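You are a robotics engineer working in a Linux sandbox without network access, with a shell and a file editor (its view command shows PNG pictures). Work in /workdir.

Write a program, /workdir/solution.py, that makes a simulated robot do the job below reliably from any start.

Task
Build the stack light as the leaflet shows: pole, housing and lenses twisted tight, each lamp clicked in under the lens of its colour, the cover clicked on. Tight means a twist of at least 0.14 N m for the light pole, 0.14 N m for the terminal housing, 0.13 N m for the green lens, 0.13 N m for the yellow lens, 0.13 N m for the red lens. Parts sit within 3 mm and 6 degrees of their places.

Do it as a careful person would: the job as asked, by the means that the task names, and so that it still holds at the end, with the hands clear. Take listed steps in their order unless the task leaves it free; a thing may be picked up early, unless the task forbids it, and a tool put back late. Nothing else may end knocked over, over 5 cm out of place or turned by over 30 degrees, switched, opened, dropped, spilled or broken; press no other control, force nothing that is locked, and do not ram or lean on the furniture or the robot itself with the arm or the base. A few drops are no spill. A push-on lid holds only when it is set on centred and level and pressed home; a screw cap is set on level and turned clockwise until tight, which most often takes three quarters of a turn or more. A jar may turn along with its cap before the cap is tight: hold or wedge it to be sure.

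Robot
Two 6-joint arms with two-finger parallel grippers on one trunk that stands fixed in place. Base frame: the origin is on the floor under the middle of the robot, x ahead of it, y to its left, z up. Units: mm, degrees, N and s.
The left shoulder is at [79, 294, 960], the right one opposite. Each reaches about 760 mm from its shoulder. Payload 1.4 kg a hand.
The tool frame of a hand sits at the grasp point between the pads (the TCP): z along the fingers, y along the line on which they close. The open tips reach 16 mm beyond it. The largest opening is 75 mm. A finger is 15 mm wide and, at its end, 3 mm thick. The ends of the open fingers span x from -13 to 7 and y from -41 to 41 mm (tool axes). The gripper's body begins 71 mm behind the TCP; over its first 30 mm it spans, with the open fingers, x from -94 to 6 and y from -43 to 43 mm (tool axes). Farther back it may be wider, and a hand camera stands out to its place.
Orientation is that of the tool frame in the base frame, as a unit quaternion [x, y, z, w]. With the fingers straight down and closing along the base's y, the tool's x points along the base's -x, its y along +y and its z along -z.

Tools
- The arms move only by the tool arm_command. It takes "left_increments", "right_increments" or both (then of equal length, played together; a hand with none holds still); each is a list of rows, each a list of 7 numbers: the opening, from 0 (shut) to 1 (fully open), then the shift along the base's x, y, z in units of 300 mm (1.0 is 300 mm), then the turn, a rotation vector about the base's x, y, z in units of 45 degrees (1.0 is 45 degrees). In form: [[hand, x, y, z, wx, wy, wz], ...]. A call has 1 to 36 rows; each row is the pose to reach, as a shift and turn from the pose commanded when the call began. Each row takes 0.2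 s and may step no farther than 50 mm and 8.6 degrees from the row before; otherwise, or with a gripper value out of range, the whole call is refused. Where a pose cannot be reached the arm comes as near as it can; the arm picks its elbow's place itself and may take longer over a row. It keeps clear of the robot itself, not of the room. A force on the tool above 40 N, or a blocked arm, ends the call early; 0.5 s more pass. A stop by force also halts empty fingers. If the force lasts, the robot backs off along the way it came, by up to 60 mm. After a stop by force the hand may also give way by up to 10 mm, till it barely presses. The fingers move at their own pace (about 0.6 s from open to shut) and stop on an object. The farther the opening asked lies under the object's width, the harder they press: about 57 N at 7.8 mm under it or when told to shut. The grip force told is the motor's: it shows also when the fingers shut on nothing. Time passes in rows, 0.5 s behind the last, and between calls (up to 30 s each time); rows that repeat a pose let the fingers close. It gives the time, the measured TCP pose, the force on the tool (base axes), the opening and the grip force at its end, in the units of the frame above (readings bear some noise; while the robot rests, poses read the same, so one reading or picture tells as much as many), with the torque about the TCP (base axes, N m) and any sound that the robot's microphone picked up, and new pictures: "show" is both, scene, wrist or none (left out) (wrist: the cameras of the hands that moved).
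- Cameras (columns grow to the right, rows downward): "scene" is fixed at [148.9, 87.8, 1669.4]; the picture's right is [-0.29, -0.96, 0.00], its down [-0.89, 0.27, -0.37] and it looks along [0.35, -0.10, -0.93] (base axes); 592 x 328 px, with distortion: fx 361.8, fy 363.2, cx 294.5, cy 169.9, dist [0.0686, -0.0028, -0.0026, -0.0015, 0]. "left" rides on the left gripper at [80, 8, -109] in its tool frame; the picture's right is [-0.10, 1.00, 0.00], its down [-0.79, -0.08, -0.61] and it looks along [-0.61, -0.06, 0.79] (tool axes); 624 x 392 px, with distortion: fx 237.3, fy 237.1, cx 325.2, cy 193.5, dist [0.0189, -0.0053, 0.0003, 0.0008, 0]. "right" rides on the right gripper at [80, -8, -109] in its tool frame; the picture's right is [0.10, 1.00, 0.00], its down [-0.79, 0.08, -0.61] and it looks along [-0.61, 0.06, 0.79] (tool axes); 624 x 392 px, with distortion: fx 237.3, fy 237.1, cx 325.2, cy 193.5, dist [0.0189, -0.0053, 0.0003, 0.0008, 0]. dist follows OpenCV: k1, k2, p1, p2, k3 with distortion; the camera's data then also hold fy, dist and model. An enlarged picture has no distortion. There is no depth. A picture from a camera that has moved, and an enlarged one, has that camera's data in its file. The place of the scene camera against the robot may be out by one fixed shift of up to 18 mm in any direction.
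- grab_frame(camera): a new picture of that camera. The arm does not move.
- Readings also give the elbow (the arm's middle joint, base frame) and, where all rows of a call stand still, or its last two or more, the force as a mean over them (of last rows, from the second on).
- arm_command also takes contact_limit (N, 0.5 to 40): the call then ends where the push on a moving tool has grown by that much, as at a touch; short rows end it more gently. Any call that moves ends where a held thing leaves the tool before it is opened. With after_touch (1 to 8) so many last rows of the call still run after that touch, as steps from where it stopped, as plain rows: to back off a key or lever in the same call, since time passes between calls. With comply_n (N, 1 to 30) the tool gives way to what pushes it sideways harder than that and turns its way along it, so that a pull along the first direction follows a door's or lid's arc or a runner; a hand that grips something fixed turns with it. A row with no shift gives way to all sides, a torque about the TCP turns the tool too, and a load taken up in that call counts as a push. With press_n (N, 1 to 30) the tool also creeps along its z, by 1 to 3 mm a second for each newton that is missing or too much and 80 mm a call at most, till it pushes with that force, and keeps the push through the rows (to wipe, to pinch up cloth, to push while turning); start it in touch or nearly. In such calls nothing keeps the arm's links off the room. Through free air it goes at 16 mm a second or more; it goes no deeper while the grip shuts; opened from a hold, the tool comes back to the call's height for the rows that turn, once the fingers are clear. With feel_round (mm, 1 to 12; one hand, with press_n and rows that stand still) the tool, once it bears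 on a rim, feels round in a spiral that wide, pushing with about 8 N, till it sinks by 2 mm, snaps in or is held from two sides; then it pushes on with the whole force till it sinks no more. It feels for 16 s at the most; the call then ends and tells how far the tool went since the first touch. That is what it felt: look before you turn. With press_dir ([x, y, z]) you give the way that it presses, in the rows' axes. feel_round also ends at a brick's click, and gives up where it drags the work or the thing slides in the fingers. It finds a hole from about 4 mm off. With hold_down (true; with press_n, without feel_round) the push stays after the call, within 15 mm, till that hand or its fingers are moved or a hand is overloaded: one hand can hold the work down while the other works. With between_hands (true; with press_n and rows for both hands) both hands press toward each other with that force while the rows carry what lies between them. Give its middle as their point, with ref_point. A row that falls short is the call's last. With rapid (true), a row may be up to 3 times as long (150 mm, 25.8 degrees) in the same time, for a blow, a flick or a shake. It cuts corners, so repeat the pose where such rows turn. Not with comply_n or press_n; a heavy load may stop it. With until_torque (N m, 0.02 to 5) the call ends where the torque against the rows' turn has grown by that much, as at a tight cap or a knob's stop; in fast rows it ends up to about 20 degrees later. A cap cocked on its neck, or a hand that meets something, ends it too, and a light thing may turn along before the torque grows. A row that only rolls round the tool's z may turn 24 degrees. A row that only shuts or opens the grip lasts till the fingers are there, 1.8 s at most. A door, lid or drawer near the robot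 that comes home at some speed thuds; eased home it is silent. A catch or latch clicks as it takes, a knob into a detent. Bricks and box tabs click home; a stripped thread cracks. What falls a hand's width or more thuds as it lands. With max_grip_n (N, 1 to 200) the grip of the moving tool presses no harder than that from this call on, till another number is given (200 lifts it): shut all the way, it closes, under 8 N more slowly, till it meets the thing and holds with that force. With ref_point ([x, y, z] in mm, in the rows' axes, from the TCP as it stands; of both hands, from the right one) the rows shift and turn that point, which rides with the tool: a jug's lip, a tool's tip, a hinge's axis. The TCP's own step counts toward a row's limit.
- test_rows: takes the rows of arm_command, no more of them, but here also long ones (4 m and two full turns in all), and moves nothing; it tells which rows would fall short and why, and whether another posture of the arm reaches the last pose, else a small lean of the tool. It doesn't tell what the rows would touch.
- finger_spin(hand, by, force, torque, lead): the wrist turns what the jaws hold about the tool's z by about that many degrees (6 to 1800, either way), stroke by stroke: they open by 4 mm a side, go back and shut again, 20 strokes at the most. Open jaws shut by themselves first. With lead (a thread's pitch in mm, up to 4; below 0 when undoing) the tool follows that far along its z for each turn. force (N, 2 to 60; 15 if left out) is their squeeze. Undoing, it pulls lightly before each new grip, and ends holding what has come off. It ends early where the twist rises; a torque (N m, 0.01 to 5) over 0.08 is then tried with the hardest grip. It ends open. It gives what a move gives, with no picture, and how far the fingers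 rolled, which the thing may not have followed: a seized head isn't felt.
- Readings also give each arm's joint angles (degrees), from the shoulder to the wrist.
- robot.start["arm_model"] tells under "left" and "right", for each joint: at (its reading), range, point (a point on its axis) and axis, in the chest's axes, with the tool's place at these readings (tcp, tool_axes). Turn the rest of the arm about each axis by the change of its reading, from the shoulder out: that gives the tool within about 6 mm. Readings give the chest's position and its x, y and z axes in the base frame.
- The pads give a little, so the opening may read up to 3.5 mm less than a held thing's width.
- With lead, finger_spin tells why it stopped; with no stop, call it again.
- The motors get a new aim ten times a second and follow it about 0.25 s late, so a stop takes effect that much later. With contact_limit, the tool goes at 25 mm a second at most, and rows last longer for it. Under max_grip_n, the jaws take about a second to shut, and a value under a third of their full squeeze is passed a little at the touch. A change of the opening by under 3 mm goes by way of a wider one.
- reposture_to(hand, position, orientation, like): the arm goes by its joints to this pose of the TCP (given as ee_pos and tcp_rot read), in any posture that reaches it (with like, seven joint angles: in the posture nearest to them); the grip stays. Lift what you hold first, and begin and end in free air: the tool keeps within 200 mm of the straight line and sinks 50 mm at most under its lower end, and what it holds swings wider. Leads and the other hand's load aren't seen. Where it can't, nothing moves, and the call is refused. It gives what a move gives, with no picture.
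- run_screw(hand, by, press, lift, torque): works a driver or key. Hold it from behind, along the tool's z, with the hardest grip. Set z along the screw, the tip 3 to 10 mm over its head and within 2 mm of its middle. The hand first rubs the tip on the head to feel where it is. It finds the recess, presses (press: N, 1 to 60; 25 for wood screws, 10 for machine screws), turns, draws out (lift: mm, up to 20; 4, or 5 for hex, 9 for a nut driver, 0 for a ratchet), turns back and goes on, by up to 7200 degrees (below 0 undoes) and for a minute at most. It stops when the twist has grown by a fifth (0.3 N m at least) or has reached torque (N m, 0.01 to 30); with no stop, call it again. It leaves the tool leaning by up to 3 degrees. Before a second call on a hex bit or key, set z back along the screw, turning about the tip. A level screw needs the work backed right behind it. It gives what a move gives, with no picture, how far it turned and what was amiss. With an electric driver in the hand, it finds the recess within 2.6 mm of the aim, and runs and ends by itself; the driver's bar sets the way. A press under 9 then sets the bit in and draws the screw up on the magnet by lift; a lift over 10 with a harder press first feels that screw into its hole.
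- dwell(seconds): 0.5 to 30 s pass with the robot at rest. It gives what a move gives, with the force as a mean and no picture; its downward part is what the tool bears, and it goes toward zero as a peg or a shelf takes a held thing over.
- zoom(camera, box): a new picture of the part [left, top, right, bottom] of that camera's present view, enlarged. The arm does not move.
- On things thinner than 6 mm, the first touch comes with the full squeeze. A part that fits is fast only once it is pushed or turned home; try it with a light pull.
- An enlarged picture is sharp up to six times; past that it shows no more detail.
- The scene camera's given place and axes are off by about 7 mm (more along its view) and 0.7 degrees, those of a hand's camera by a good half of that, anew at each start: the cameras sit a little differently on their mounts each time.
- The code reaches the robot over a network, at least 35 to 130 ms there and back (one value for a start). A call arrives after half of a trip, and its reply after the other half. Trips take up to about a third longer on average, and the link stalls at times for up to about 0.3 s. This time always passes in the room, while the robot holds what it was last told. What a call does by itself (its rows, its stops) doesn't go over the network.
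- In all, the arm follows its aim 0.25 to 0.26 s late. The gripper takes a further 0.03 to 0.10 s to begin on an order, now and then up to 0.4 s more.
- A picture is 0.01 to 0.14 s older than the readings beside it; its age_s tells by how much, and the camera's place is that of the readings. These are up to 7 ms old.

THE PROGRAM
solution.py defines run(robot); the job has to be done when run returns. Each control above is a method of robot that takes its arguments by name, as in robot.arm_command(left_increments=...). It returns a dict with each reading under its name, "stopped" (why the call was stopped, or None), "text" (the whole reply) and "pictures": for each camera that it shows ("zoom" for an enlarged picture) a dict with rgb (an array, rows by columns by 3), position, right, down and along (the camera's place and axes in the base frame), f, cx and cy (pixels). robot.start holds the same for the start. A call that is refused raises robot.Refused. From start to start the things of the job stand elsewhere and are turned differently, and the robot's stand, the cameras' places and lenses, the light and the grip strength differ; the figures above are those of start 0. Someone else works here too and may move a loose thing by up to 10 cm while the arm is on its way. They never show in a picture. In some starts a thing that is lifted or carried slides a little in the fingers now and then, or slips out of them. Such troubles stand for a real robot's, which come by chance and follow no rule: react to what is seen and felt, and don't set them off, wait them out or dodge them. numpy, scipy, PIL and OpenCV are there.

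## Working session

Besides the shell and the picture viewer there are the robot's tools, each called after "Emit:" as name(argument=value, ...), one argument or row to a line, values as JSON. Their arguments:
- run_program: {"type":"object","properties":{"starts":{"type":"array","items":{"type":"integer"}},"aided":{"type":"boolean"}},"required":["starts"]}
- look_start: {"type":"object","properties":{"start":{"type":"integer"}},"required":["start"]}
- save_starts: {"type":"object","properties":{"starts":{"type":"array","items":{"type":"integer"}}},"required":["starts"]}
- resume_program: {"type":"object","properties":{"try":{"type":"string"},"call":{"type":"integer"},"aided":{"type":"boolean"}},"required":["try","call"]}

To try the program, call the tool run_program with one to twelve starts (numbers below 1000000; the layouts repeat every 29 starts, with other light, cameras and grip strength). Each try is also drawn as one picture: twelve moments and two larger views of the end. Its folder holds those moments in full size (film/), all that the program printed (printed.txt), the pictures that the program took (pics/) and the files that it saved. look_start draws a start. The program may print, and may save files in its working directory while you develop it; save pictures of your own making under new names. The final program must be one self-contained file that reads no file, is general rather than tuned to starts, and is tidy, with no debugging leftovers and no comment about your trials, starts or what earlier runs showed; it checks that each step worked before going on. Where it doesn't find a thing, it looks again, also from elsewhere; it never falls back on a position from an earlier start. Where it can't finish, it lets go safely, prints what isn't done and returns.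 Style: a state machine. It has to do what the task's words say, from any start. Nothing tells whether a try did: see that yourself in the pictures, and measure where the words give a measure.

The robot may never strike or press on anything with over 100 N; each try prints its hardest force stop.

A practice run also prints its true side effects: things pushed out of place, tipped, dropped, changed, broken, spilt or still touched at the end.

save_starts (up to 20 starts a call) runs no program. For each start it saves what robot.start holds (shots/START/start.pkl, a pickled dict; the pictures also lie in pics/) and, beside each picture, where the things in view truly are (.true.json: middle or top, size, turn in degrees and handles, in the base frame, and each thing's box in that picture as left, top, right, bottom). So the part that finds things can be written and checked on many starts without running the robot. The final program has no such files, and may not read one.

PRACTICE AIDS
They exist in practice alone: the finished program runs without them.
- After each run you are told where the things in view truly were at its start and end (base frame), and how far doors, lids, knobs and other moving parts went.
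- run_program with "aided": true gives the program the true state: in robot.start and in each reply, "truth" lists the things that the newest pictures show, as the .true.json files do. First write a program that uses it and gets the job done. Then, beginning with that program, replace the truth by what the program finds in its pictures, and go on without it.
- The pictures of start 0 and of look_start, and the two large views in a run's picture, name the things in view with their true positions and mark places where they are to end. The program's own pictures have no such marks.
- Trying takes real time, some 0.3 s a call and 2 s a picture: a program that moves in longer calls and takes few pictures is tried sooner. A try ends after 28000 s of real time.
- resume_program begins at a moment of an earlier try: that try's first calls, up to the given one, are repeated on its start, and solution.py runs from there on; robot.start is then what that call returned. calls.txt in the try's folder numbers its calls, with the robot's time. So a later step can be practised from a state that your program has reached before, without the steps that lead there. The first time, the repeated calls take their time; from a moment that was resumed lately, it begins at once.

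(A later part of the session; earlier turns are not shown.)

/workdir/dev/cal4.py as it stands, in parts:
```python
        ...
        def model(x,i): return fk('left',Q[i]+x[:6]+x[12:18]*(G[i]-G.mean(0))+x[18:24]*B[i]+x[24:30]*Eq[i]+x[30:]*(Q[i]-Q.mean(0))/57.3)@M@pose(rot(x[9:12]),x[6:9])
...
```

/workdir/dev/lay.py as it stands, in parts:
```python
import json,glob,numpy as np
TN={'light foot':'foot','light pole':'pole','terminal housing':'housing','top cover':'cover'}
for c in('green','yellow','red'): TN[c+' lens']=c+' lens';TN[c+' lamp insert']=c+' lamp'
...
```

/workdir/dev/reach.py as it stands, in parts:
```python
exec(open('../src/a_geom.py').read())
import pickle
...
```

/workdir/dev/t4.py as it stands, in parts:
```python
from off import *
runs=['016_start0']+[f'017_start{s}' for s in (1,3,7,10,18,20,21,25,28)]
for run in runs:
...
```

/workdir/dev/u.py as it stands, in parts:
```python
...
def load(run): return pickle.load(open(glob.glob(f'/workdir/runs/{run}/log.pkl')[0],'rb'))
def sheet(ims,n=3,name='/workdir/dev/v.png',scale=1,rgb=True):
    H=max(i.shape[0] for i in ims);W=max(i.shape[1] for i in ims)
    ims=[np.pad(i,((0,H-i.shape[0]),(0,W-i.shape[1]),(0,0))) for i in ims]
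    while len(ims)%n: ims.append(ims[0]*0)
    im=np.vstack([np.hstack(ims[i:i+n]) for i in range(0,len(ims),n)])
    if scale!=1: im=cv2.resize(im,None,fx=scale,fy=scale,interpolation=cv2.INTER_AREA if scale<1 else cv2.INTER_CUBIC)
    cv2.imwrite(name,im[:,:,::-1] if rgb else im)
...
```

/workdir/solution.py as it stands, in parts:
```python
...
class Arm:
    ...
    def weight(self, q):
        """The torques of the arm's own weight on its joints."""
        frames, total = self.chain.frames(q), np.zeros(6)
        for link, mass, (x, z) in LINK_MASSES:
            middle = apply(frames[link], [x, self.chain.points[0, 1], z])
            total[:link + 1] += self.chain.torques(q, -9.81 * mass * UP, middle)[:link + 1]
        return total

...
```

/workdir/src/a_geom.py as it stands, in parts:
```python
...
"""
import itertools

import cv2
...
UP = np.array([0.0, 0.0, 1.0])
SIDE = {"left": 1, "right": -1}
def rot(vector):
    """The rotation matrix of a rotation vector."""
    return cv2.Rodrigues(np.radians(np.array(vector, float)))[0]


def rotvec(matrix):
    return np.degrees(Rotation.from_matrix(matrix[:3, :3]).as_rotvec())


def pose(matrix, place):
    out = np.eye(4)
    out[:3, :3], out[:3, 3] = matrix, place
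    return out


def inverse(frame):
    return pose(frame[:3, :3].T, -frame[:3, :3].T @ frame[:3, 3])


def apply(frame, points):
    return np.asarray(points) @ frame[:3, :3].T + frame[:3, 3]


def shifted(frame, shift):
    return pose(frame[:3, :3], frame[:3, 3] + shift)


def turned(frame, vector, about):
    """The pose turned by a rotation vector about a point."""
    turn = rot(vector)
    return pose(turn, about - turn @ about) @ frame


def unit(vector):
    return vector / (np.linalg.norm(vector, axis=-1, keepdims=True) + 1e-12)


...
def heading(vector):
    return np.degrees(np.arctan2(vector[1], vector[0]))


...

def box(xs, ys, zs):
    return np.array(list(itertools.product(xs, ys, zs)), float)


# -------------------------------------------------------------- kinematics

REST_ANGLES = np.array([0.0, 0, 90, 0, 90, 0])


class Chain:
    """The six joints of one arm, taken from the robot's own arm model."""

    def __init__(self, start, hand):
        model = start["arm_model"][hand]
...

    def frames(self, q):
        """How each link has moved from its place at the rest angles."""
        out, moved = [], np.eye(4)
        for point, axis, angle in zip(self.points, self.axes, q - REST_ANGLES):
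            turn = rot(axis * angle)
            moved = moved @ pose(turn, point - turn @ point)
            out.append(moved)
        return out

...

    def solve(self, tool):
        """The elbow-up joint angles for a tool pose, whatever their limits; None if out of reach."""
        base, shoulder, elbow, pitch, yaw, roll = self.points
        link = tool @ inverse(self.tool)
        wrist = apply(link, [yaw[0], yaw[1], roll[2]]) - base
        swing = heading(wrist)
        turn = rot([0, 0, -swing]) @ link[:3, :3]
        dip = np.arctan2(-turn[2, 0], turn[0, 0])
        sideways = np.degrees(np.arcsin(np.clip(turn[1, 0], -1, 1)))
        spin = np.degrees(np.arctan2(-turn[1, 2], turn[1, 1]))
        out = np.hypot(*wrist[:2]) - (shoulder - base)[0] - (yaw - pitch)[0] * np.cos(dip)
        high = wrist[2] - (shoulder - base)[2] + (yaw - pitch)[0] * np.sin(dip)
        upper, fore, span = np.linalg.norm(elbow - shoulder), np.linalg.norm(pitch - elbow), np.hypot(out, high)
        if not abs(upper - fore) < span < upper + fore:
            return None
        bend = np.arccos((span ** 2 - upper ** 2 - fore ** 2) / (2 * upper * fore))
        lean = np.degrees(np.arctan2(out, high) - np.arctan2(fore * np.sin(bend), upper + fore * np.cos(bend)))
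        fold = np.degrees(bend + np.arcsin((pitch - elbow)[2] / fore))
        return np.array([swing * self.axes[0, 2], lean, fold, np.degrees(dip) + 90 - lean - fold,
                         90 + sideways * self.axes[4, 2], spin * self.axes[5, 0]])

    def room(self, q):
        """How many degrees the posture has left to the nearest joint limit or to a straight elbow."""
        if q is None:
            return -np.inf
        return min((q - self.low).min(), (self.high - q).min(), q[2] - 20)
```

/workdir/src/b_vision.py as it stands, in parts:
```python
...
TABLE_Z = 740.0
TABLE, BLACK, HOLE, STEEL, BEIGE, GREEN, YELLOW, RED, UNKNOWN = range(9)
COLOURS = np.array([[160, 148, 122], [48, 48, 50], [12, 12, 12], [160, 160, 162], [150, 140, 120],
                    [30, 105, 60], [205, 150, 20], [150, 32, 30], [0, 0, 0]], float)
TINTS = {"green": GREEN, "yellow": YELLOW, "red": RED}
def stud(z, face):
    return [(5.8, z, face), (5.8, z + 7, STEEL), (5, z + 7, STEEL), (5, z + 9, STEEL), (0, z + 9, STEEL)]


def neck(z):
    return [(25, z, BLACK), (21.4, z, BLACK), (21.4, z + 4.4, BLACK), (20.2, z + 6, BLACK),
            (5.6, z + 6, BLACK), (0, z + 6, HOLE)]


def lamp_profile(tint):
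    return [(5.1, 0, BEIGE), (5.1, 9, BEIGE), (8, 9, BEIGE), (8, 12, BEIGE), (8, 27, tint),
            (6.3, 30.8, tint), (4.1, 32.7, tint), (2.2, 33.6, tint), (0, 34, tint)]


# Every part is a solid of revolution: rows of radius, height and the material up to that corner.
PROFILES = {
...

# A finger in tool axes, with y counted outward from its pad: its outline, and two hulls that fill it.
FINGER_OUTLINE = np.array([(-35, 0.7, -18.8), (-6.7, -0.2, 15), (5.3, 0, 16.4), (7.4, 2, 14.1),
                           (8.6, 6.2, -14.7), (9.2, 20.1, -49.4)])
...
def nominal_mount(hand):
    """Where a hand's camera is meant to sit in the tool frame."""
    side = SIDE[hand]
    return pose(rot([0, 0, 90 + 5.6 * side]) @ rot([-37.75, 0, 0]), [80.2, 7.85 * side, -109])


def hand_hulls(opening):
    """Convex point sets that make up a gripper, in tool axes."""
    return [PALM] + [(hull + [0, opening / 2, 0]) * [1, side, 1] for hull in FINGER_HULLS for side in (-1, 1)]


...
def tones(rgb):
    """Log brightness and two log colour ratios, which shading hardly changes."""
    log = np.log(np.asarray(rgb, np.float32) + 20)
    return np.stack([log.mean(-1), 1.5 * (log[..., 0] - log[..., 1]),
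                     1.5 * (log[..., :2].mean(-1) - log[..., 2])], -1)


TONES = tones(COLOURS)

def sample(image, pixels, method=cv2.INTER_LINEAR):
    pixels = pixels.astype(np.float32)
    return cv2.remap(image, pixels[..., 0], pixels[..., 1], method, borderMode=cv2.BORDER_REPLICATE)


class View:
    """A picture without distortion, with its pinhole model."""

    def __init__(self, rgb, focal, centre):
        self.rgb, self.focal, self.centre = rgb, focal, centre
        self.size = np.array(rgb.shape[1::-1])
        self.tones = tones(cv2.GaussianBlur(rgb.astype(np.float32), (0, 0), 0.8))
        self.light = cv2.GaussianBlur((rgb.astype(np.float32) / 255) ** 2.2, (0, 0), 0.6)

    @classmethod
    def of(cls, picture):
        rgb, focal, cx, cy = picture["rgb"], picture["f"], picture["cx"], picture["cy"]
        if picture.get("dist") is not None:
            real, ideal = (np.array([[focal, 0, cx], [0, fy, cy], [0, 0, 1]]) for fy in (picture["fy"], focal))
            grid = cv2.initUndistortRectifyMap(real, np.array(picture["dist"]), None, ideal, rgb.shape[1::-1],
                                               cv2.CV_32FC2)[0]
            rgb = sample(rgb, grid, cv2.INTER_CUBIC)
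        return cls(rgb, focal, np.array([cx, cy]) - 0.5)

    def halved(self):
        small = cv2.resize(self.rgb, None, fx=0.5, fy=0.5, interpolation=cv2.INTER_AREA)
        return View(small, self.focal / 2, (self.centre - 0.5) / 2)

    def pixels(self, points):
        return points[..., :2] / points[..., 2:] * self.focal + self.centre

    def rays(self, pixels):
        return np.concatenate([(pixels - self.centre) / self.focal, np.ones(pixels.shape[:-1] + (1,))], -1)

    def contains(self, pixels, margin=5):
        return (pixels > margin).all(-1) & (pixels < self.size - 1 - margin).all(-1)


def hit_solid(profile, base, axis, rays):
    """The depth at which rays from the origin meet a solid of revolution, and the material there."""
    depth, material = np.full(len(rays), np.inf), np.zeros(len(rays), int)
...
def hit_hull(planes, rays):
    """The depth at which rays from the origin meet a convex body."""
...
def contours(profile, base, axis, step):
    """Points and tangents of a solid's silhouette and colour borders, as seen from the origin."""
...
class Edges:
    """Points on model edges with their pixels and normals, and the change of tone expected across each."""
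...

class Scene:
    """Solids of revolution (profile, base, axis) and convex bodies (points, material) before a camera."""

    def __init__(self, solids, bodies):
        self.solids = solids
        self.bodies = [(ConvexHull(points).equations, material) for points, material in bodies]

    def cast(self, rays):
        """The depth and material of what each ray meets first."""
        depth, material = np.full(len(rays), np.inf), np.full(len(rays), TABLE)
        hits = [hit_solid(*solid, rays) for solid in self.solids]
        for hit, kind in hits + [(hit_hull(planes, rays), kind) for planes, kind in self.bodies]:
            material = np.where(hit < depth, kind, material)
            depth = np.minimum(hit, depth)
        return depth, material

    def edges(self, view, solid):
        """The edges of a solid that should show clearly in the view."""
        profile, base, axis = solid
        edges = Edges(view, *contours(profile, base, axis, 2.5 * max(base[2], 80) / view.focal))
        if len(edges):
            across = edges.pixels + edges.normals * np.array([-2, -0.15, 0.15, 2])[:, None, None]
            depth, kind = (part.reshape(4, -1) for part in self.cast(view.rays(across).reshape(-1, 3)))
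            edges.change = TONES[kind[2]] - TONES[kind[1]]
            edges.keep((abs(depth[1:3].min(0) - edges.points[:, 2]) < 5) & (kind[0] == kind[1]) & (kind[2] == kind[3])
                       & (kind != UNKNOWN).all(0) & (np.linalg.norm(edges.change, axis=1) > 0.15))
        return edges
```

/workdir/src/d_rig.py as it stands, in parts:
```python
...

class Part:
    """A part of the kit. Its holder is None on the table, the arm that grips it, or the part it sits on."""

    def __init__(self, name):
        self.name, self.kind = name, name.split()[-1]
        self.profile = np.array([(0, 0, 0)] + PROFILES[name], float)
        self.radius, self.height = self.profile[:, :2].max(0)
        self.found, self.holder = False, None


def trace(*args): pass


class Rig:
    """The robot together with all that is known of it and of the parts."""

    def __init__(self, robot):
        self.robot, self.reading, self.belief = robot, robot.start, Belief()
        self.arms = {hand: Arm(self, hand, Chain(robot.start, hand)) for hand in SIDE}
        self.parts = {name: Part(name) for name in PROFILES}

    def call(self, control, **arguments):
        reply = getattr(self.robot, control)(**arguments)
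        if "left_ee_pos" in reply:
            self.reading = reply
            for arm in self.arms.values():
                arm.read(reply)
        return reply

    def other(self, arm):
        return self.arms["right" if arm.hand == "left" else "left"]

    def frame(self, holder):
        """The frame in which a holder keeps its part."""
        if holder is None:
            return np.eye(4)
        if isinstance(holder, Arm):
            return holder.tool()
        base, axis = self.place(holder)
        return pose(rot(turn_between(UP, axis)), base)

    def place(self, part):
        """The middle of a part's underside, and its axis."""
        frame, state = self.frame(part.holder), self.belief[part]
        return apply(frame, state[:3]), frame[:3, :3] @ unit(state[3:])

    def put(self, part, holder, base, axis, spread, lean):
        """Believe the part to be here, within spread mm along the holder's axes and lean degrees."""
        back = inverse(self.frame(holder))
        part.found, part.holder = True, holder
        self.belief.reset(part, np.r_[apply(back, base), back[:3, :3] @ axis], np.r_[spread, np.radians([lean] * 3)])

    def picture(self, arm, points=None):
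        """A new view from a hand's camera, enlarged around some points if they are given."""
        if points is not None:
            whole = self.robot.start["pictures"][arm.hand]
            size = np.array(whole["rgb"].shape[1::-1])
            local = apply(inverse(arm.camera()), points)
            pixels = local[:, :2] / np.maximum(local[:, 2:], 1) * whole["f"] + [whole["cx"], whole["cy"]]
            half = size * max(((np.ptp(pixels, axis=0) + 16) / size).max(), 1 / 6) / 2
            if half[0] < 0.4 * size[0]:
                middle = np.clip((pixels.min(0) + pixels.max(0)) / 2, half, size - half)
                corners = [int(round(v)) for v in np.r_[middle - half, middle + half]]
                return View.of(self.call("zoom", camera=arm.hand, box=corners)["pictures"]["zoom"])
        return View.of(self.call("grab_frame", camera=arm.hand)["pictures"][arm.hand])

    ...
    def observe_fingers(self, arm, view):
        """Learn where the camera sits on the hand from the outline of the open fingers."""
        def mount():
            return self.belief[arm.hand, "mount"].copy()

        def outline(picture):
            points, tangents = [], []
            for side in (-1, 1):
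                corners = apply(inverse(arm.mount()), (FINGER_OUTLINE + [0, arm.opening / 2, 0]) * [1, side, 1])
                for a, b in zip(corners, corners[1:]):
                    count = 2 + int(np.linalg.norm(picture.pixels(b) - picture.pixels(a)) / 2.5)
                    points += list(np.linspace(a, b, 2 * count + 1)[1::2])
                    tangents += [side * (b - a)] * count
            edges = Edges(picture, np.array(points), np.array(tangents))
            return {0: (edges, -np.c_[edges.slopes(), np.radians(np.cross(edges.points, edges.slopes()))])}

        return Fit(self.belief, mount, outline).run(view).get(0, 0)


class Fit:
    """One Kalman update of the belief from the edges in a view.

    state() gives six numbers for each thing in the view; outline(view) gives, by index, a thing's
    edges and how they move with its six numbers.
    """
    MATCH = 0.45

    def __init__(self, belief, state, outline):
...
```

```bash
cd /workdir; cp -r src src_old; python3 - <<'E'
import re
s=open('src/a_geom.py').read()
s=s.replace("import itertools\n","import copy\nimport functools\nimport itertools\nfrom collections import Counter, namedtuple\n")
a=s.index("    def frames(self, q):");b=s.index("    def solve(self, tool):")
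s=s[:a].rstrip('\n')+'''
        self.base = self.points[0] * [1, 1, 0]
        self.twists = np.zeros((6, 4, 4))
        self.twists[:, :3, :3] = np.cross(np.eye(3), self.axes[:, None])
        self.twists[:, :3, 3] = np.cross(self.points, self.axes)

    def frames(self, q):
        """How each link has moved from its place at the rest angles, in one posture or in each of many."""
        steps = (np.eye(4) + np.sin(angle) * twist + (1 - np.cos(angle)) * (twist @ twist)
                 for angle, twist in zip(np.radians(q - REST_ANGLES).T[..., None, None], self.twists))
        return np.array(list(itertools.accumulate(steps, np.matmul)))

    def forward(self, q):
        return self.frames(q)[-1] @ self.tool

    def levers(self, q, at=None):
        """How a point (the TCP if none is given) moves with each joint, in mm for each radian."""
        frames = self.frames(q)
        twists = frames @ self.twists @ np.linalg.inv(frames)
        at = (frames[-1] @ self.tool)[:3, 3] if at is None else at
        return np.einsum("jab,...b->...ja", twists[:, :3, :3], at) + twists[:, :3, 3]

'''+s[b:]
s=s[:s.index("\n    def room(self, q):")]
s=s.replace('''def box(xs, ys, zs):
    return np.array(list(itertools.product(xs, ys, zs)), float)
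''','''def box(xs, ys, zs):
    return np.array(list(itertools.product(xs, ys, zs)), float)


def lattice(low, high, step=1):
    """A grid of points in a plane, as rows by columns by two."""
    return np.stack(np.meshgrid(np.arange(low[0], high[0], step), np.arange(low[1], high[1], step)), -1)


def apart(a, b):
    """The level distance between points."""
    return np.linalg.norm(np.asarray(a)[..., :2] - np.asarray(b)[..., :2], axis=-1)
''')
open('src/a_geom.py','w').write(s)

s=open('src/b_vision.py').read()
a=s.index("# Every part is a solid");b=s.index("# A finger in tool axes")
s=s[:a]+'''class Part:
    """A part of the kit: a solid of revolution, in rows of radius, height and the material up to that corner.

    When home, its underside lies overlap mm below the top of the part under it. The fingertips hold it
    at grip_height. Its holder is None on the table, else the arm that grips it or the part that it sits on.
    """

    def __init__(self, name, profile, weight, grip_height, under=None, overlap=0, torque=None):
        self.name, self.weight, self.grip_height = name, weight, grip_height
        self.under, self.overlap, self.torque = under, overlap, torque
        self.profile = np.array([(0, 0, BLACK)] + profile, float)
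        self.radius, self.height = self.profile[:, :2].max(0)
        self.width = 2 * self.profile[self.profile[:, 1] > grip_height, 0].max()
        self.opening = min(self.width + 30, FULL_OPENING)
        self.storey = under.storey + under.height - overlap if under else 0
        self.found, self.holder, self.fast = False, None, False


def kit():
    """The parts in the order in which the leaflet builds them."""
    foot = Part("light foot", [(45, 0, BLACK), (45, 9, BLACK), (42, 12, BLACK), (17, 12, BLACK), (17, 19, BLACK),
                               (16, 20, BLACK)] + stud(20, BLACK), 6.5, 14.5)
    pole = Part("light pole", [(12.5, 0, STEEL), (12.5, 50, STEEL)] + stud(50, STEEL), 0.4, 22, foot, 9, 0.14)
    parts = [foot, pole, Part("terminal housing", [(25, 0, BLACK)] + neck(34), 0.4, 12, pole, 9, 0.14)]
    for colour, tint in TINTS.items():
        parts += [Part(colour + " lamp", lamp_profile(tint), 0.1, 17, parts[-1], 9),
                  Part(colour + " lens", [(25, 0, tint), (25, 40, tint)] + neck(46), 0.4, 18, parts[-1], 6, 0.13)]
    cover = [(25, 0, BLACK), (25, 14, BLACK), (24.2, 15, BLACK), (0, 15, BLACK)]
    return parts + [Part("top cover", cover, 0.2, 4, parts[-1], 6)]


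FULL_OPENING = 75.0

'''+s[b:]
a=s.index("def sample(image");b=s.index("    def halved(self)")
s=s[:a]+'''def sample(image, pixels, method=cv2.INTER_LINEAR):
    pixels = pixels.astype(np.float32)
    return cv2.remap(image, pixels[..., 0], pixels[..., 1], method, borderMode=cv2.BORDER_REPLICATE)


def grown(mask, radius):
    """A mask widened by so many pixels, or narrowed if that is below 0."""
    disc = cv2.getStructuringElement(cv2.MORPH_ELLIPSE, (2 * abs(radius) + 1,) * 2)
    return (cv2.dilate if radius > 0 else cv2.erode)(mask.astype(np.uint8), disc) > 0


def inset(mask):
    """How many pixels each pixel lies inside a mask."""
    return cv2.distanceTransform(mask.astype(np.uint8), cv2.DIST_L2, cv2.DIST_MASK_PRECISE)


class View:
    """A picture without distortion, with its pinhole model."""

    def __init__(self, rgb, focal, centre):
        self.rgb, self.focal, self.centre = rgb.astype(np.float32), focal, centre
        self.size = np.array(rgb.shape[1::-1])
        self.tones = tones(cv2.GaussianBlur(self.rgb, (0, 0), 0.8))
        self.light = cv2.GaussianBlur((self.rgb / 255) ** 2.2, (0, 0), 0.6)

    @classmethod
    def of(cls, picture, gains):
        rgb, focal, cx, cy = picture["rgb"], picture["f"], picture["cx"], picture["cy"]
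        if picture.get("dist") is not None:
            real, ideal = (np.array([[focal, 0, cx], [0, fy, cy], [0, 0, 1]]) for fy in (picture["fy"], focal))
            grid = cv2.initUndistortRectifyMap(real, np.array(picture["dist"]), None, ideal, rgb.shape[1::-1],
                                               cv2.CV_32FC2)[0]
            rgb = sample(rgb, grid, cv2.INTER_CUBIC)
        return cls(rgb * gains, focal, np.array([cx, cy]) - 0.5)

    def materials(self):
        """What each pixel seems to be made of."""
        bright, red, yellow = np.moveaxis(self.tones - TONES[TABLE], -1, 0)
        tests = {GREEN: red < -0.35, RED: red > 0.65, YELLOW: yellow > 0.45,
                 TABLE: (abs(red) < 0.06) & (abs(yellow) < 0.06) & (abs(bright + 0.22) < 0.45),
                 BLACK: bright < -0.42, STEEL: (yellow < -0.06) & (bright < 0.35)}
        return np.select(list(tests.values()), list(tests), OTHER).astype(np.uint8)

'''+s[b:]
s=s.replace("RED, UNKNOWN = range(9)","RED, OTHER, HIDDEN = range(10)").replace("[150, 32, 30], [0, 0, 0]], float)","[150, 32, 30], [0, 0, 0], [0, 0, 0]], float)").replace("kind != UNKNOWN","kind != HIDDEN")
a=s.index("class Scene:");b=s.index("    def edges(self, view, solid)")
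s=s[:a]+'''class Scene:
    """Solids of revolution (profile, base, axis) before a camera, and convex bodies that may hide them."""

    def __init__(self, solids, bodies):
        self.solids, self.bodies = solids, [ConvexHull(points).equations for points in bodies]

    def cast(self, rays):
        """The depth and material of what each ray meets first."""
        shape, rays = rays.shape[:-1], rays.reshape(-1, 3)
        depth, material = np.full(len(rays), np.inf), np.full(len(rays), TABLE)
        hits = [hit_solid(*solid, rays) for solid in self.solids]
        for hit, kind in hits + [(hit_hull(planes, rays), HIDDEN) for planes in self.bodies]:
            material = np.where(hit < depth, kind, material)
            depth = np.minimum(hit, depth)
        return depth.reshape(shape), material.reshape(shape)

    def mask(self, view):
        """The pixels that show any of it."""
        depth = self.cast(view.rays(lattice((1, 1), view.size, 3)))[0]
        return sample(np.isfinite(depth).astype(np.float32), (lattice((0, 0), view.size) - 1) / 3) > 0

'''+s[b:]
s=s.replace("(part.reshape(4, -1) for part in self.cast(view.rays(across).reshape(-1, 3)))","self.cast(view.rays(across))")
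open('src/b_vision.py','w').write(s)
E
cat > src/c_arm.py <<'E'


# -------------------------------------------------------------------- arms

STIFFNESS = np.array([1.4, 1.4, 1.4, 0.175, 0.175, 0.175])  # N m for each degree that a joint lags
STICTION = np.array([0.45, 1.4, 1.05, 1.15, 1.0, 0.9])  # degrees of lag before a joint follows
PLAY = np.array([0.15, 0, 0, 0.15, 0.15, 0.1])  # degrees of backlash each way
DROOP = np.array([0, 0.22, 0.14, 0.05, 0, 0])  # degrees by which a freed joint rests beyond its aim
SHAKE = STICTION * [1, 1, -1, 1, 1, 1]
SHOULDER, WRIST = np.array([0, 1, 0, 0, 0, 0]), np.array([0, 0, 0, 1, 1, 0])
LINK_MASSES = np.array([1.47, 0.98, 0.47, 0.4, 0.7])
LINK_MIDDLES = [(80, 1092), (203, 1254), (399, 1323), (434, 1284), (465, 1284)]


class Setback(Exception):
    """A step did not go as planned."""


class Belief:
    """A Gaussian estimate of named blocks of numbers."""

    def __init__(self):
        self.mean, self.cov, self.slots = np.zeros(0), np.zeros((0, 0)), {}

    def __getitem__(self, name):
        return self.mean[self.slots[name]]

    def reset(self, name, value, spread):
        """Start a block afresh, with one deviation for each of its numbers."""
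        if name not in self.slots:
            self.slots[name] = slice(len(self.mean), len(self.mean) + len(value))
            self.mean, self.cov = np.pad(self.mean, (0, len(value))), np.pad(self.cov, (0, len(value)))
        self.fade(name, 0.0)
        self.mean[self.slots[name]] = value
        self.loosen(name, spread)

    def fade(self, name, share):
        slot = self.slots[name]
        self.mean[slot] *= share
        self.cov[:, slot] *= share
        self.cov.T[:, slot] *= share

    def loosen(self, name, spread):
        self.cov[self.slots[name], self.slots[name]] += np.diag(np.square(spread))

    def slopes(self, function):
        """The derivative of a function that reads this belief."""
        now, columns = function(), []
        for i in range(len(self.mean)):
            self.mean[i] += 1e-4
            columns.append((function() - now) / 1e-4)
            self.mean[i] -= 1e-4
        return np.array(columns).T

    def learn(self, misses):
        """Update so that misses(), in units of their noise, become small; a few of them may be false."""
        prior = self.mean.copy()
        for scale in (30, 10, 4, 2):
            slopes, miss = self.slopes(misses), misses()
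            link = self.cov @ slopes.T
            gain = link @ np.linalg.inv(slopes @ link + np.diag((1 + (miss / scale) ** 2) ** 2 * scale / 2))
            self.mean = prior + gain @ (slopes @ (self.mean - prior) - miss)
        self.cov -= gain @ link.T


class Arm:
    """One arm: its readings, the estimate of where it truly is, and motion that allows for its soft joints.

    A posture is a set of true joint angles; q is what the motors read.
    """

    def __init__(self, rig, hand):
        self.rig, self.hand, self.chain, self.belief = rig, hand, Chain(rig.robot.start, hand), rig.belief
        self.belief.reset((hand, "offset"), np.zeros(6), [1.0, 1.5, 1.5, 2, 2, 2])
        self.belief.reset((hand, "gain"), np.zeros(6), np.full(6, 0.5))
        self.belief.reset((hand, "flex"), [0.1, 0.1, 0.1, 0.8, 0.6, 0.5], [0.05, 0.08, 0.1, 0.4, 0.4, 0.4])
        self.belief.reset((hand, "slack"), np.zeros(6), np.full(6, 0.15))
        self.belief.reset((hand, "mount"), np.zeros(6), [2.5, 2.5, 5, 0.3, 0.3, 0.3])
        self.q = self.load = self.force = self.torque = self.opening = None
        self.play, self.press, self.gains = np.zeros(6), 0.0, np.ones(3)
        self.read(rig.robot.start)
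        self.aim, self.grip = self.q.copy(), FULL_OPENING

    def read(self, reply):
        """Take in the readings of a reply."""
        def value(name):
            return np.array(reply[f"{self.hand}_{name}"], float)
        q = np.delete(value("joint angles"), 2)
        slopes, miss = np.radians(self.chain.levers(q)), value("ee_pos") - self.chain.forward(q)[:3, 3]
        q += slopes @ np.linalg.solve(slopes.T @ slopes + 4 * np.eye(3), miss)
        if self.q is not None:
            self.play = np.clip(self.play - 0.6 * (q - self.q), -PLAY, PLAY)
            self.unsettle(np.exp(-abs(q - self.q) / 4 - abs(q - self.q).max() / 40))
        self.q, self.load = q, self.loads(q)
        self.force, self.torque, self.opening = value("contact_force"), value("wrist_torque"), float(value("opening"))

    def unsettle(self, share):
        """Keep only this share of what is known of the small errors that change with every move."""
        self.belief.fade((self.hand, "slack"), share)
        self.belief.loosen((self.hand, "slack"), np.full(6, 0.15) * np.sqrt(1 - share ** 2))

    def loads(self, q):
        """The torques on the joints from the arm's weight and from its push."""
        middles = [apply(frame, [x, self.chain.base[1], z]) for frame, (x, z) in zip(self.chain.frames(q)[1:], LINK_MIDDLES)]
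        levers = np.tril(self.chain.levers(q, np.array(middles))[..., 2], 1)
        return (self.press * self.chain.levers(q)[:, 2] - 9.81 * LINK_MASSES @ levers) / 1000

    def error(self, q, load):
        """How far the joints truly stand from the readings q."""
        offset, gain, flex, slack = (self.belief[self.hand, name] for name in ("offset", "gain", "flex", "slack"))
        return (offset + slack + self.play + gain * np.radians(q - [25, 35, 70, 60, 90, 0])
                + flex * (load - [0, 10, 5, 0, 0, 0]))

    def posture(self):
        return self.q + self.error(self.q, self.load)

    def tool(self):
        return self.chain.forward(self.posture())

    def mount(self):
        change = self.belief[self.hand, "mount"]
        return nominal_mount(self.hand) @ pose(rot(change[3:]), change[:3])

    def camera(self):
        return self.tool() @ self.mount()

    def bearing(self, place):
        return heading(place - self.chain.base)

    def solve(self, tool, margin=0.0):
        """The posture for a tool pose; None if it lies within margin degrees of a limit or a straight elbow."""
        posture = self.chain.solve(tool)
        if posture is None:
            return None
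        q = posture - self.error(self.q, self.load)
        return posture if min((q - self.chain.low).min(), (self.chain.high - q).min(), q[2] - 18) > margin else None

    def aim_for(self, posture):
        """The motors' aims that hold a posture while the tool pushes down with the present press."""
        guess = posture - self.error(self.q, self.load)
        bracing = -self.press * self.chain.levers(posture)[:, 2] / 1000 / STIFFNESS
        return posture - self.error(guess, self.loads(guess)) - DROOP + bracing

    def send(self, aims, **options):
        """Give the motors these aims, one a row."""
        rows = []
        for aim in aims:
            aim = np.clip(aim, self.chain.low + 0.3, self.chain.high - 0.3)
            aim[2] = max(aim[2], 16)
            last = rows[-1] if rows else self.aim
            step = inverse(self.chain.forward(last)) @ self.chain.forward(aim)
            count = 1 + int(max(np.linalg.norm(step[:3, 3]) / 46, np.linalg.norm(rotvec(step)) / 8.2))
            rows += list(np.linspace(last, aim, count + 1)[1:])
        for first in range(0, len(rows), 36):
            start, increments = self.chain.forward(self.aim), []
            for goal in self.chain.forward(np.array(rows[first:first + 36])):
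                increments.append(np.r_[self.grip / FULL_OPENING, (goal - start)[:3, 3] / 300,
                                        rotvec(goal @ inverse(start)) / 45].tolist())
            reply = self.rig.call("arm_command", **{self.hand + "_increments": increments}, **options)
            self.aim = rows[first + len(increments) - 1]
            if reply["stopped"] or "out of reach" in reply["text"]:
                self.regain()
                raise Setback(reply["stopped"] or "a pose was out of reach")

    def regain(self):
        """Make the motors aim at where the arm stands, after a call that left their aim unknown."""
        self.aim, self.press = self.q.copy(), 0.0
        tool = self.chain.forward(self.q)
        try:
            self.rig.call("reposture_to", hand=self.hand, position=tool[:3, 3].tolist(),
                          orientation=Rotation.from_matrix(tool[:3, :3]).as_quat().tolist())
        except self.rig.robot.Refused:
            pass

    def follow(self, path):
        """Run through postures, one a row, leading each joint by what its friction would make it lag."""
        aims, last = [], self.posture()
        lead = self.aim - self.aim_for(last)
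        for posture in path:
            lead = np.clip(lead + 4 * (posture - last), -0.9 * STICTION, 0.9 * STICTION)
            aims.append(self.aim_for(posture) + lead)
            last = posture
        self.send(aims + aims[-1:])

    def run_through(self, postures, speed):
        """Follow the way through some postures at speed mm a row, with gentle ends."""
        postures = np.array([self.posture()] + list(postures))
        strides = np.linalg.norm(np.diff(self.chain.forward(postures)[:, :3, 3], axis=0), axis=1)
        rows = np.r_[0, np.cumsum(np.maximum(strides / speed, abs(np.diff(postures, axis=0)).max(1) / 5) + 1e-6)]
        times = rows[-1] * (1 - np.cos(np.linspace(0, np.pi, 3 + int(rows[-1]))[1:])) / 2
        self.follow(np.array([np.interp(times, rows, joint) for joint in postures.T]).T)

    def need(self, tool):
        posture = self.solve(tool, -1.5)
        if posture is None:
            raise Setback("a pose is out of reach")
        return posture

    def move(self, goal, speed=10):
        """Go straight to a nearby pose."""
        start = self.tool()
        turn, shift = rotvec(goal @ inverse(start)), (goal - start)[:3, 3]
        self.run_through([self.need(shifted(turned(start, turn * share, start[:3, 3]), shift * share))
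                          for share in np.linspace(0.2, 1, 5)], speed)

    def settle(self, posture, size=1.45, joints=1):
        """Come to rest exactly in a nearby posture: a fading shake of the aims lets the joints slip free."""
        aim = self.aim_for(posture)
        shakes = [each * (-1) ** k for k, each in enumerate(np.arange(size, 0.55, -0.12)) for _ in range(2)]
        self.send([aim + SHAKE * joints * shake for shake in shakes + [0]])

    def bear(self, press, posture=None):
        """Change the downward push of the tool; below 0 it carries a weight."""
        posture = self.posture() if posture is None else posture
        count, self.press = 3 + int(abs(press - self.press) / 4), press
        self.send(np.linspace(self.aim, self.aim_for(posture), count)[1:])

    def set_grip(self, opening):
        self.grip = opening
        self.send([self.aim] * 3)
E
python3 - <<'E'
s=open('/workdir/src_old/d_rig.py').read()
fit=s[s.index("class Fit:"):]
open('/workdir/src/d_fit.py','w').write("\n\n# ----------------------------------------------------------------- sensing\n\n\n"+fit)
E
rm src/d_rig.py; cat > src/e_rig.py <<'E'


class Shot:
    """A picture from a hand's camera, with the arms as they stood when it was taken."""

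    def __init__(self, arm, picture):
        self.arm, self.other = copy.copy(arm), copy.copy(arm.rig.other(arm))
        self.view = View.of(picture, arm.gains)

    def scene(self, solids=()):
        back = inverse(self.arm.camera())
        return Scene(solids, [apply(back @ arm.tool(), hull) for arm in (self.arm, self.other)
                              for hull in hand_hulls(arm.opening)])

    def solid(self, part, base, axis):
        """A part at this place, in the camera's frame."""
        back = inverse(self.arm.camera())
        return part.profile, apply(back, base), back[:3, :3] @ axis

    def pixels(self, points):
        local = apply(inverse(self.arm.camera()), points)
        return self.view.pixels(np.maximum(local, [-np.inf, -np.inf, 1]))

    def ground(self, pixels, height):
        """Where the rays of pixels come down to a height over the table, and their depth there."""
        camera = self.arm.camera()
        rays = self.view.rays(pixels) @ camera[:3, :3].T
        depth = (TABLE_Z + height - camera[2, 3]) / np.minimum(rays[..., 2], -1e-3)
        return camera[:3, 3] + rays * depth[..., None], depth

    @functools.cached_property
    def materials(self):
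        materials = self.view.materials()
        materials[self.scene().mask(self.view) | ~self.view.contains(lattice((0, 0), self.view.size), 1)] = HIDDEN
        return materials

    def likeness(self, part, base, axis, reach):
        """How much the picture looks like the part standing free near this place, and the shift in pixels to there."""
        solid = self.solid(part, base, axis)
        rim = self.view.pixels(contours(*solid, 4)[0])
        if not self.view.contains(rim, -30).all():
            return 0, np.zeros(2)
        low, high = (rim.min(0) - 6).astype(int), (rim.max(0) + 7).astype(int)
        drawn = Scene([solid], []).cast(self.view.rays(lattice(low, high)))[1]
        seen = sample(self.materials, lattice(low - reach, high + reach), cv2.INTER_NEAREST)

        def share(zone, material):
            hits = cv2.matchTemplate(np.float32(seen == material), np.float32(zone), cv2.TM_CCORR)
            return np.maximum(hits, 0) / max(zone.sum(), 1)

        inside = drawn != TABLE
        main = [material for material in (BLACK, STEEL, *TINTS.values()) if (drawn == material).sum() > 0.15 * inside.sum()]
        score = share(grown(inside, 5) & ~grown(inside, 1), TABLE) * bool(main)
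        for material in main:
            score *= share(drawn == material, material) ** (2 / len(main))
        return score.max(), np.array(np.unravel_index(score.argmax(), score.shape)[::-1]) - reach

    def sightings(self, part):
        """Where the picture seems to show the part on the table: pairs of a score and the pixel of its middle."""
        shades = [part.profile[1, 2] if part.radius > 10 else part.profile[-1, 2]] + [BLACK] * int(part.radius > 20)
        thickness = inset(grown(grown(np.isin(self.materials, shades), 1), -1))
        rows, columns = np.nonzero((thickness > 1) & (thickness == cv2.dilate(thickness, np.ones((9, 9)))))
        peaks, thickness = np.c_[columns, rows], thickness[rows, columns]
        radii = part.radius * self.view.focal / self.ground(peaks, part.height / 2)[1]
        tried, found = [], []
        for k in np.argsort(-thickness):
            pixel, radius = peaks[k], radii[k]
            if (0.3 < thickness[k] / radius < 1.6 and radius > part.radius * self.view.focal / 800
                    and all(apart(pixel, other) > 0.7 * radius for other in tried)):
                tried.append(pixel)
                for reach in (int(radius) + 4, 3):
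                    middle = self.ground(pixel, part.height / 2)[0]
                    score, shift = self.likeness(part, middle - UP * part.height / 2, UP, reach)
                    pixel = pixel + shift
                    if score < 0.12:
                        break
                else:
                    found.append((score, pixel))
        return found


def trace(*args): pass


class Rig:
    """The robot together with all that is known of it and of the parts."""

    def __init__(self, robot):
        self.robot, self.belief, self.parts = robot, Belief(), kit()
        self.arms = [Arm(self, hand) for hand in SIDE]

    def call(self, control, **arguments):
        reply = getattr(self.robot, control)(**arguments)
        if "left_ee_pos" in reply:
            for arm in self.arms:
                arm.read(reply)
        return reply

    def other(self, arm):
        return self.arms[arm is self.arms[0]]

    def frame(self, holder):
        """The frame in which a holder keeps its part."""
        if holder is None:
            return np.eye(4)
        if isinstance(holder, Arm):
            return holder.tool()
        base, axis = self.place(holder)
        return pose(rot(np.degrees([-axis[1], axis[0], 0])), base)

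    def place(self, part):
        """The middle of a part's underside, and its axis."""
        frame, state = self.frame(part.holder), self.belief[part]
        return apply(frame, state[:3]), frame[:3, :3] @ unit(state[3:])

    def put(self, part, holder, base, axis, spread, lean):
        """Believe the part to be here, within spread mm along the holder's axes and lean degrees."""
        back = inverse(self.frame(holder))
        part.found, part.holder = True, holder
        self.belief.reset(part, np.r_[apply(back, base), back[:3, :3] @ axis], np.zeros(6))
        self.doubt(part, spread, lean)

    def doubt(self, part, spread, lean=0.0):
        self.belief.loosen(part, np.r_[spread, np.radians([lean] * 3)])

    def shoot(self, arm, points=None):
        """A new picture from a hand's camera, enlarged around some points if they are given."""
        if points is not None:
            whole = self.robot.start["pictures"][arm.hand]
            size = np.array(whole["rgb"].shape[1::-1])
            local = apply(inverse(arm.camera()), points)
            pixels = local[:, :2] / np.maximum(local[:, 2:], 1) * whole["f"] + [whole["cx"], whole["cy"]]
            half = size * max(((np.ptp(pixels, axis=0) + 16) / size).max(), 1 / 6) / 2
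            if half[0] < 0.4 * size[0]:
                middle = np.clip((pixels.min(0) + pixels.max(0)) / 2, half, size - half)
                corners = [int(round(v)) for v in np.r_[middle - half, middle + half]]
                return Shot(arm, self.call("zoom", camera=arm.hand, box=corners)["pictures"]["zoom"])
        return Shot(arm, self.call("grab_frame", camera=arm.hand)["pictures"][arm.hand])

    def balance(self, shots):
        """Find the gains that give the table one colour in both cameras, and apply them to these shots."""
        spots = box(range(350, 651, 20), range(-200, 201, 20), [TABLE_Z])
        for arm in self.arms:
            own, colours = [shot for shot in shots if shot.arm.hand == arm.hand], []
            for shot in own:
                pixels = shot.pixels(spots)
                free = shot.view.contains(pixels) & (shot.scene().cast(shot.view.rays(pixels))[1] == TABLE)
                colours += list(sample(shot.view.rgb, pixels[None])[0][free])
            colour = np.median(colours, axis=0)
            for _ in range(3):
                off = np.linalg.norm((tones(colours) - tones(colour)) * [0.3, 1, 1], axis=1)
                colour = np.mean(np.array(colours)[off <= np.median(off)], axis=0)
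            arm.gains = COLOURS[TABLE] / colour
            for shot in own:
                shot.view = View(shot.view.rgb * arm.gains, shot.view.focal, shot.view.centre)

    def locate(self, shots, tolerance):
        """Find the missing parts where several shots agree within tolerance degrees, and learn from that."""
        claims, accepted = [], []
        for part in (part for part in self.parts if not part.found):
            seen = [(shot, *sighting) for shot in shots for sighting in shot.sightings(part)]
            seen.sort(key=lambda each: each[1])
            middles = np.array([shot.ground(pixel, part.height / 2)[0] for shot, _, pixel in seen])
            eyes = np.array([shot.arm.camera()[:3, 3] for shot, _, _ in seen])
            for middle in middles:
                angles = np.degrees(np.linalg.norm(unit(middle - eyes) - unit(middles - eyes), axis=1)) / tolerance
                votes = {shot: (score * (1 - angle ** 2 / 2), pixel) for (shot, score, pixel), angle in zip(seen, angles) if angle < 1}
                scores = sorted((score for score, _ in votes.values()), reverse=True)
                if len(votes) > 1:
                    claims.append((np.dot(scores, 0.85 ** np.arange(len(scores))), part, middle, votes))
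        trace('claims', claims)
        for total, part, middle, votes in sorted(claims, key=lambda claim: -claim[0]):
            taken = any(apart(middle, self.place(other)[0]) < part.radius + other.radius - 10
                        for other in self.parts if other.found and other.holder is None)
            if total > 0.6 and not part.found and not taken:
                self.put(part, None, middle - UP * part.height / 2, UP, [40, 40, 0.05], 0.05)
                accepted.append((part, votes))

        def misses():
            middles = {part: self.place(part)[0] + UP * part.height / 2 for part, _ in accepted}
            pixels = {shot: dict(zip(middles, shot.pixels(list(middles.values())))) for shot in shots}
            return np.ravel([(pixels[shot][part] - pixel) / 1.5 for part, votes in accepted for shot, (_, pixel) in votes.items()])

        if accepted:
            self.belief.learn(misses)
            for shot in shots:
                shot.arm.unsettle(0.0)
                self.observe(shot)
                shot.arm.unsettle(0.0)

    def observe(self, shot):
        """Fit the known parts to a picture and learn from it; returns how well each part in sight matched (0 to 1)."""
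        parts, scene = [part for part in self.parts if part.found], shot.scene()
        for arm in self.arms:
            arm.unsettle(0.99)

        def state():
            back = inverse(shot.arm.camera())
            return np.ravel([(apply(back, base), back[:3, :3] @ axis) for base, axis in map(self.place, parts)])

        def outline(view):
            scene.solids = [(part.profile, *at) for part, at in zip(parts, state().reshape(-1, 2, 3))]
            found = {}
            for k, solid in enumerate(scene.solids):
                edges = scene.edges(view, solid)
                if len(edges) >= 10:
                    slopes, lever, axis = edges.slopes(), edges.points - solid[1], solid[2]
                    found[k] = edges, np.c_[slopes, np.cross(np.cross(lever, slopes), axis)]
            return found

        scores = Fit(self.belief, state, outline).run(shot.view)
        trace('observe', shot, outline, parts, scores)
        return {parts[k]: score for k, score in scores.items()}

    def observe_fingers(self, shot):
        """Learn where the camera sits on the hand from the outline of the open fingers."""
        arm = shot.arm

        def outline(view):
            points, tangents = [], []
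            for side in (-1, 1):
                corners = apply(inverse(arm.mount()), (FINGER_OUTLINE + [0, arm.opening / 2, 0]) * [1, side, 1])
                for a, b in zip(corners, corners[1:]):
                    count = 2 + int(np.linalg.norm(view.pixels(b) - view.pixels(a)) / 2.5)
                    points += list(np.linspace(a, b, 2 * count + 1)[1::2])
                    tangents += [side * (b - a)] * count
            edges = Edges(view, np.array(points), np.array(tangents))
            return {0: (edges, -np.c_[edges.slopes(), np.radians(np.cross(edges.points, edges.slopes()))])}

        return Fit(self.belief, lambda: self.belief[arm.hand, "mount"].copy(), outline).run(shot.view).get(0, 0)
E
cat > dev/off.py <<'E'
import sys;sys.path.insert(0,'/workdir/dev')
import os;os.environ['OMP_NUM_THREADS']=os.environ['OPENBLAS_NUM_THREADS']='1'
from u import *
import time
for f in sorted(glob.glob('/workdir/src/[a-y]_*.py')): exec(compile(open(f).read(),f,'exec'))
np.set_printoptions(precision=2,suppress=True,linewidth=200)
def short(p):
    n=getattr(p,'name',p);return {'light foot':'F','light pole':'P','terminal housing':'H','top cover':'C'}.get(n) or (n[0].upper() if 'lens' in n else n[0])
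class Fake:
    def __init__(s,log): s.start=log[0][2]
def replay(log,rig):
    for k,(n,a,r,_) in enumerate(log):
        if k and 'left_ee_pos' in r:
            for arm in rig.arms: arm.read(r)
        for cam,p in r['pictures'].items():
            h=a.get('camera',cam)
            if h in SIDE: yield k,Shot(rig.arms[h=='right'],p)
def truth(log):
    T={}
    for l in log:
        for t in l[2].get('truth',[]): T[t['name'].replace(' insert','')]=t
    return T
RUNS=['016_start0']+[f'017_start{s}' for s in (1,3,7,10,18,20,21,25,28)]
E
cat > dev/t8.py <<'E'
from off import *
import off
for run in sys.argv[1:] or RUNS:
    log=load(run)[:26];rig=Rig(Fake(log));T=truth(log);t0=time.time()
    shots=[s for k,s in replay(log,rig)];rig.balance(shots)
    fs=[rig.observe_fingers(s) for s in shots[:2]]
    C=[];SC={}
    def tr(kind,*a):
        if kind=='claims': C.extend(a[0])
        if kind=='observe':
            for k,s in a[3].items(): SC.setdefault(a[2][k],[]).append(s)
    off.trace=tr
    rig.locate(shots,10)
    out=''
    for p in rig.parts:
        c=T[p.name]['centre'];good=max([x[0] for x in C if x[1] is p and apart(x[2],c)<45]+[0]);bad=max([x[0] for x in C if x[1] is p and apart(x[2],c)>=70]+[0])
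        out+=f" {short(p)}{good:.1f}/{bad:.1f}:"+(f"{apart(rig.place(p)[0],c):.0f}" if p.found else '--')
    print(run[4:],out,f'{time.time()-t0:.0f}s',f"{np.mean(sum(SC.values(),[])):.2f}")
if len(sys.argv)>1:
    pal=np.vstack([COLOURS[:-2],[255,0,255],[0,0,120]]).astype(np.uint8);pal[STEEL]=[120,200,255]
    sheet([pal[s.materials][::-1,::-1] for s in shots[2:]],3,scale=.7)
E
python3 dev/t8.py
```

```text
start0  F3.7/0.6:3 P4.2/1.3:3 H2.7/2.1:2 g2.6/0.0:4 G3.4/0.0:4 y3.9/1.3:4 Y3.5/0.0:2 r2.7/0.0:5 R3.3/0.0:3 C3.6/2.2:4 9s 0.93
start1  F3.2/1.9:10 P2.9/2.3:12 H4.1/2.2:10 g3.0/0.7:12 G3.1/0.0:14 y2.6/0.6:13 Y2.8/0.0:11 r2.5/0.3:10 R2.2/0.0:13 C2.3/3.4:162 10s 0.91
start3  F2.6/0.7:3 P3.3/2.0:2 H2.7/2.3:2 g4.2/0.6:2 G3.0/1.5:2 y4.1/1.5:2 Y3.3/1.5:2 r2.9/0.6:3 R3.2/1.5:1 C2.3/2.3:2 9s 0.94
start7  F4.3/1.4:14 P4.5/1.4:13 H4.1/2.3:13 g4.1/1.4:13 G3.1/0.8:13 y3.6/0.0:14 Y1.7/0.8:13 r2.7/0.5:13 R1.3/0.8:13 C2.0/3.1:175 9s 0.94
start10  F4.8/2.4:6 P3.5/3.0:8 H4.0/2.5:6 g3.6/1.3:4 G3.7/0.0:5 y4.4/0.6:5 Y2.1/0.0:2 r2.7/2.1:9 R3.3/0.0:8 C4.5/3.0:6 9s 0.96
start18  F2.8/1.0:26 P3.8/1.2:16 H3.3/2.3:19 g2.7/1.8:27 G3.2/0.0:20 y3.8/2.7:23 Y2.7/0.0:21 r1.6/1.4:29 R2.2/1.4:25 C3.6/2.5:26 11s 0.93
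start20  F3.9/2.1:11 P3.5/1.4:7 H4.3/3.7:10 g3.4/0.6:13 G2.7/0.0:12 y3.9/0.6:12 Y2.0/0.8:10 r2.9/0.7:11 R1.2/0.0:13 C4.5/4.3:12 10s 0.94
start21  F1.5/1.1:27 P3.6/3.3:19 H3.4/2.7:14 g4.1/3.0:17 G3.1/0.0:13 y4.0/3.0:18 Y2.9/0.7:12 r1.3/0.8:7 R1.6/1.4:22 C4.8/2.6:16 9s 0.94
start25  F4.3/2.7:15 P3.0/1.9:16 H4.3/2.6:14 g3.7/0.0:11 G2.1/0.3:18 y3.2/0.6:19 Y3.3/0.0:13 r2.6/0.0:14 R3.3/0.0:17 C2.7/3.2:12 11s 0.92
start28  F3.5/1.1:10 P4.0/1.7:10 H4.1/1.9:11 g4.1/1.1:11 G3.6/0.0:12 y4.0/1.9:10 Y1.8/0.0:11 r2.3/0.4:12 R1.3/0.0:12 C4.8/2.9:11 9s 0.95
```

```bash
cd /workdir; cat >> dev/t8.py <<'E'
    for p in rig.parts: print(short(p),rig.place(p)[0][:2]-T[p.name]['centre'][:2],np.sqrt(np.diag(rig.belief.cov)[rig.belief.slots[p]])[:2],end='; ')
    for k in rig.belief.slots:
        if isinstance(k,tuple) and k[1]!='slack': print(k,rig.belief[k],np.sqrt(np.diag(rig.belief.cov)[rig.belief.slots[k]]))
E
python3 dev/t8.py 017_start18
```

```text
start18  F2.8/1.0:26 P3.8/1.2:16 H3.3/2.3:19 g2.7/1.8:27 G3.2/0.0:20 y3.8/2.7:23 Y2.7/0.0:21 r1.6/1.4:29 R2.2/1.4:25 C3.6/2.5:26 10s 0.93
F [-17.26  18.77] [0.87 1.5 ]; P [-5.91 15.02] [0.94 1.29]; H [-15.02  11.24] [0.82 1.08]; g [-11.9   24.38] [0.92 1.88]; G [-12.49  15.58] [0.8  1.34]; y [-7.79 21.71] [0.93 1.7 ]; Y [-9.92 18.17] [0.84 1.48]; r [-12.9  26.1] [0.94 1.96]; R [-12.83  21.95] [0.85 1.67]; C [-21.44  15.24] [0.98 1.27]; ('left', 'offset') [-2.21  0.12  0.53  5.27  1.66  1.92] [0.19 0.27 0.38 0.19 0.11 0.23]
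('left', 'gain') [-0.01 -0.28  0.2   0.26 -0.44 -0.05] [0.18 0.41 0.28 0.31 0.41 0.13]
('left', 'flex') [0.1  0.03 0.07 0.49 0.76 0.5 ] [0.05 0.06 0.09 0.26 0.39 0.4 ]
('left', 'mount') [-2.84  3.72 -5.53  0.02  0.26  0.12] [0.52 0.3  0.43 0.1  0.17 0.13]
('right', 'offset') [ 2.14 -0.29  0.89 -0.88 -0.26  4.81] [0.18 0.27 0.37 0.18 0.1  0.2 ]
('right', 'gain') [ 0.05  0.32 -0.1   0.3  -0.01  0.05] [0.17 0.41 0.28 0.3  0.39 0.13]
('right', 'flex') [0.1  0.1  0.02 0.49 0.6  0.5 ] [0.05 0.06 0.09 0.25 0.38 0.4 ]
('right', 'mount') [ 1.82  1.84  1.76  0.21 -0.1   0.05] [0.44 0.24 0.34 0.09 0.15 0.1 ]
```

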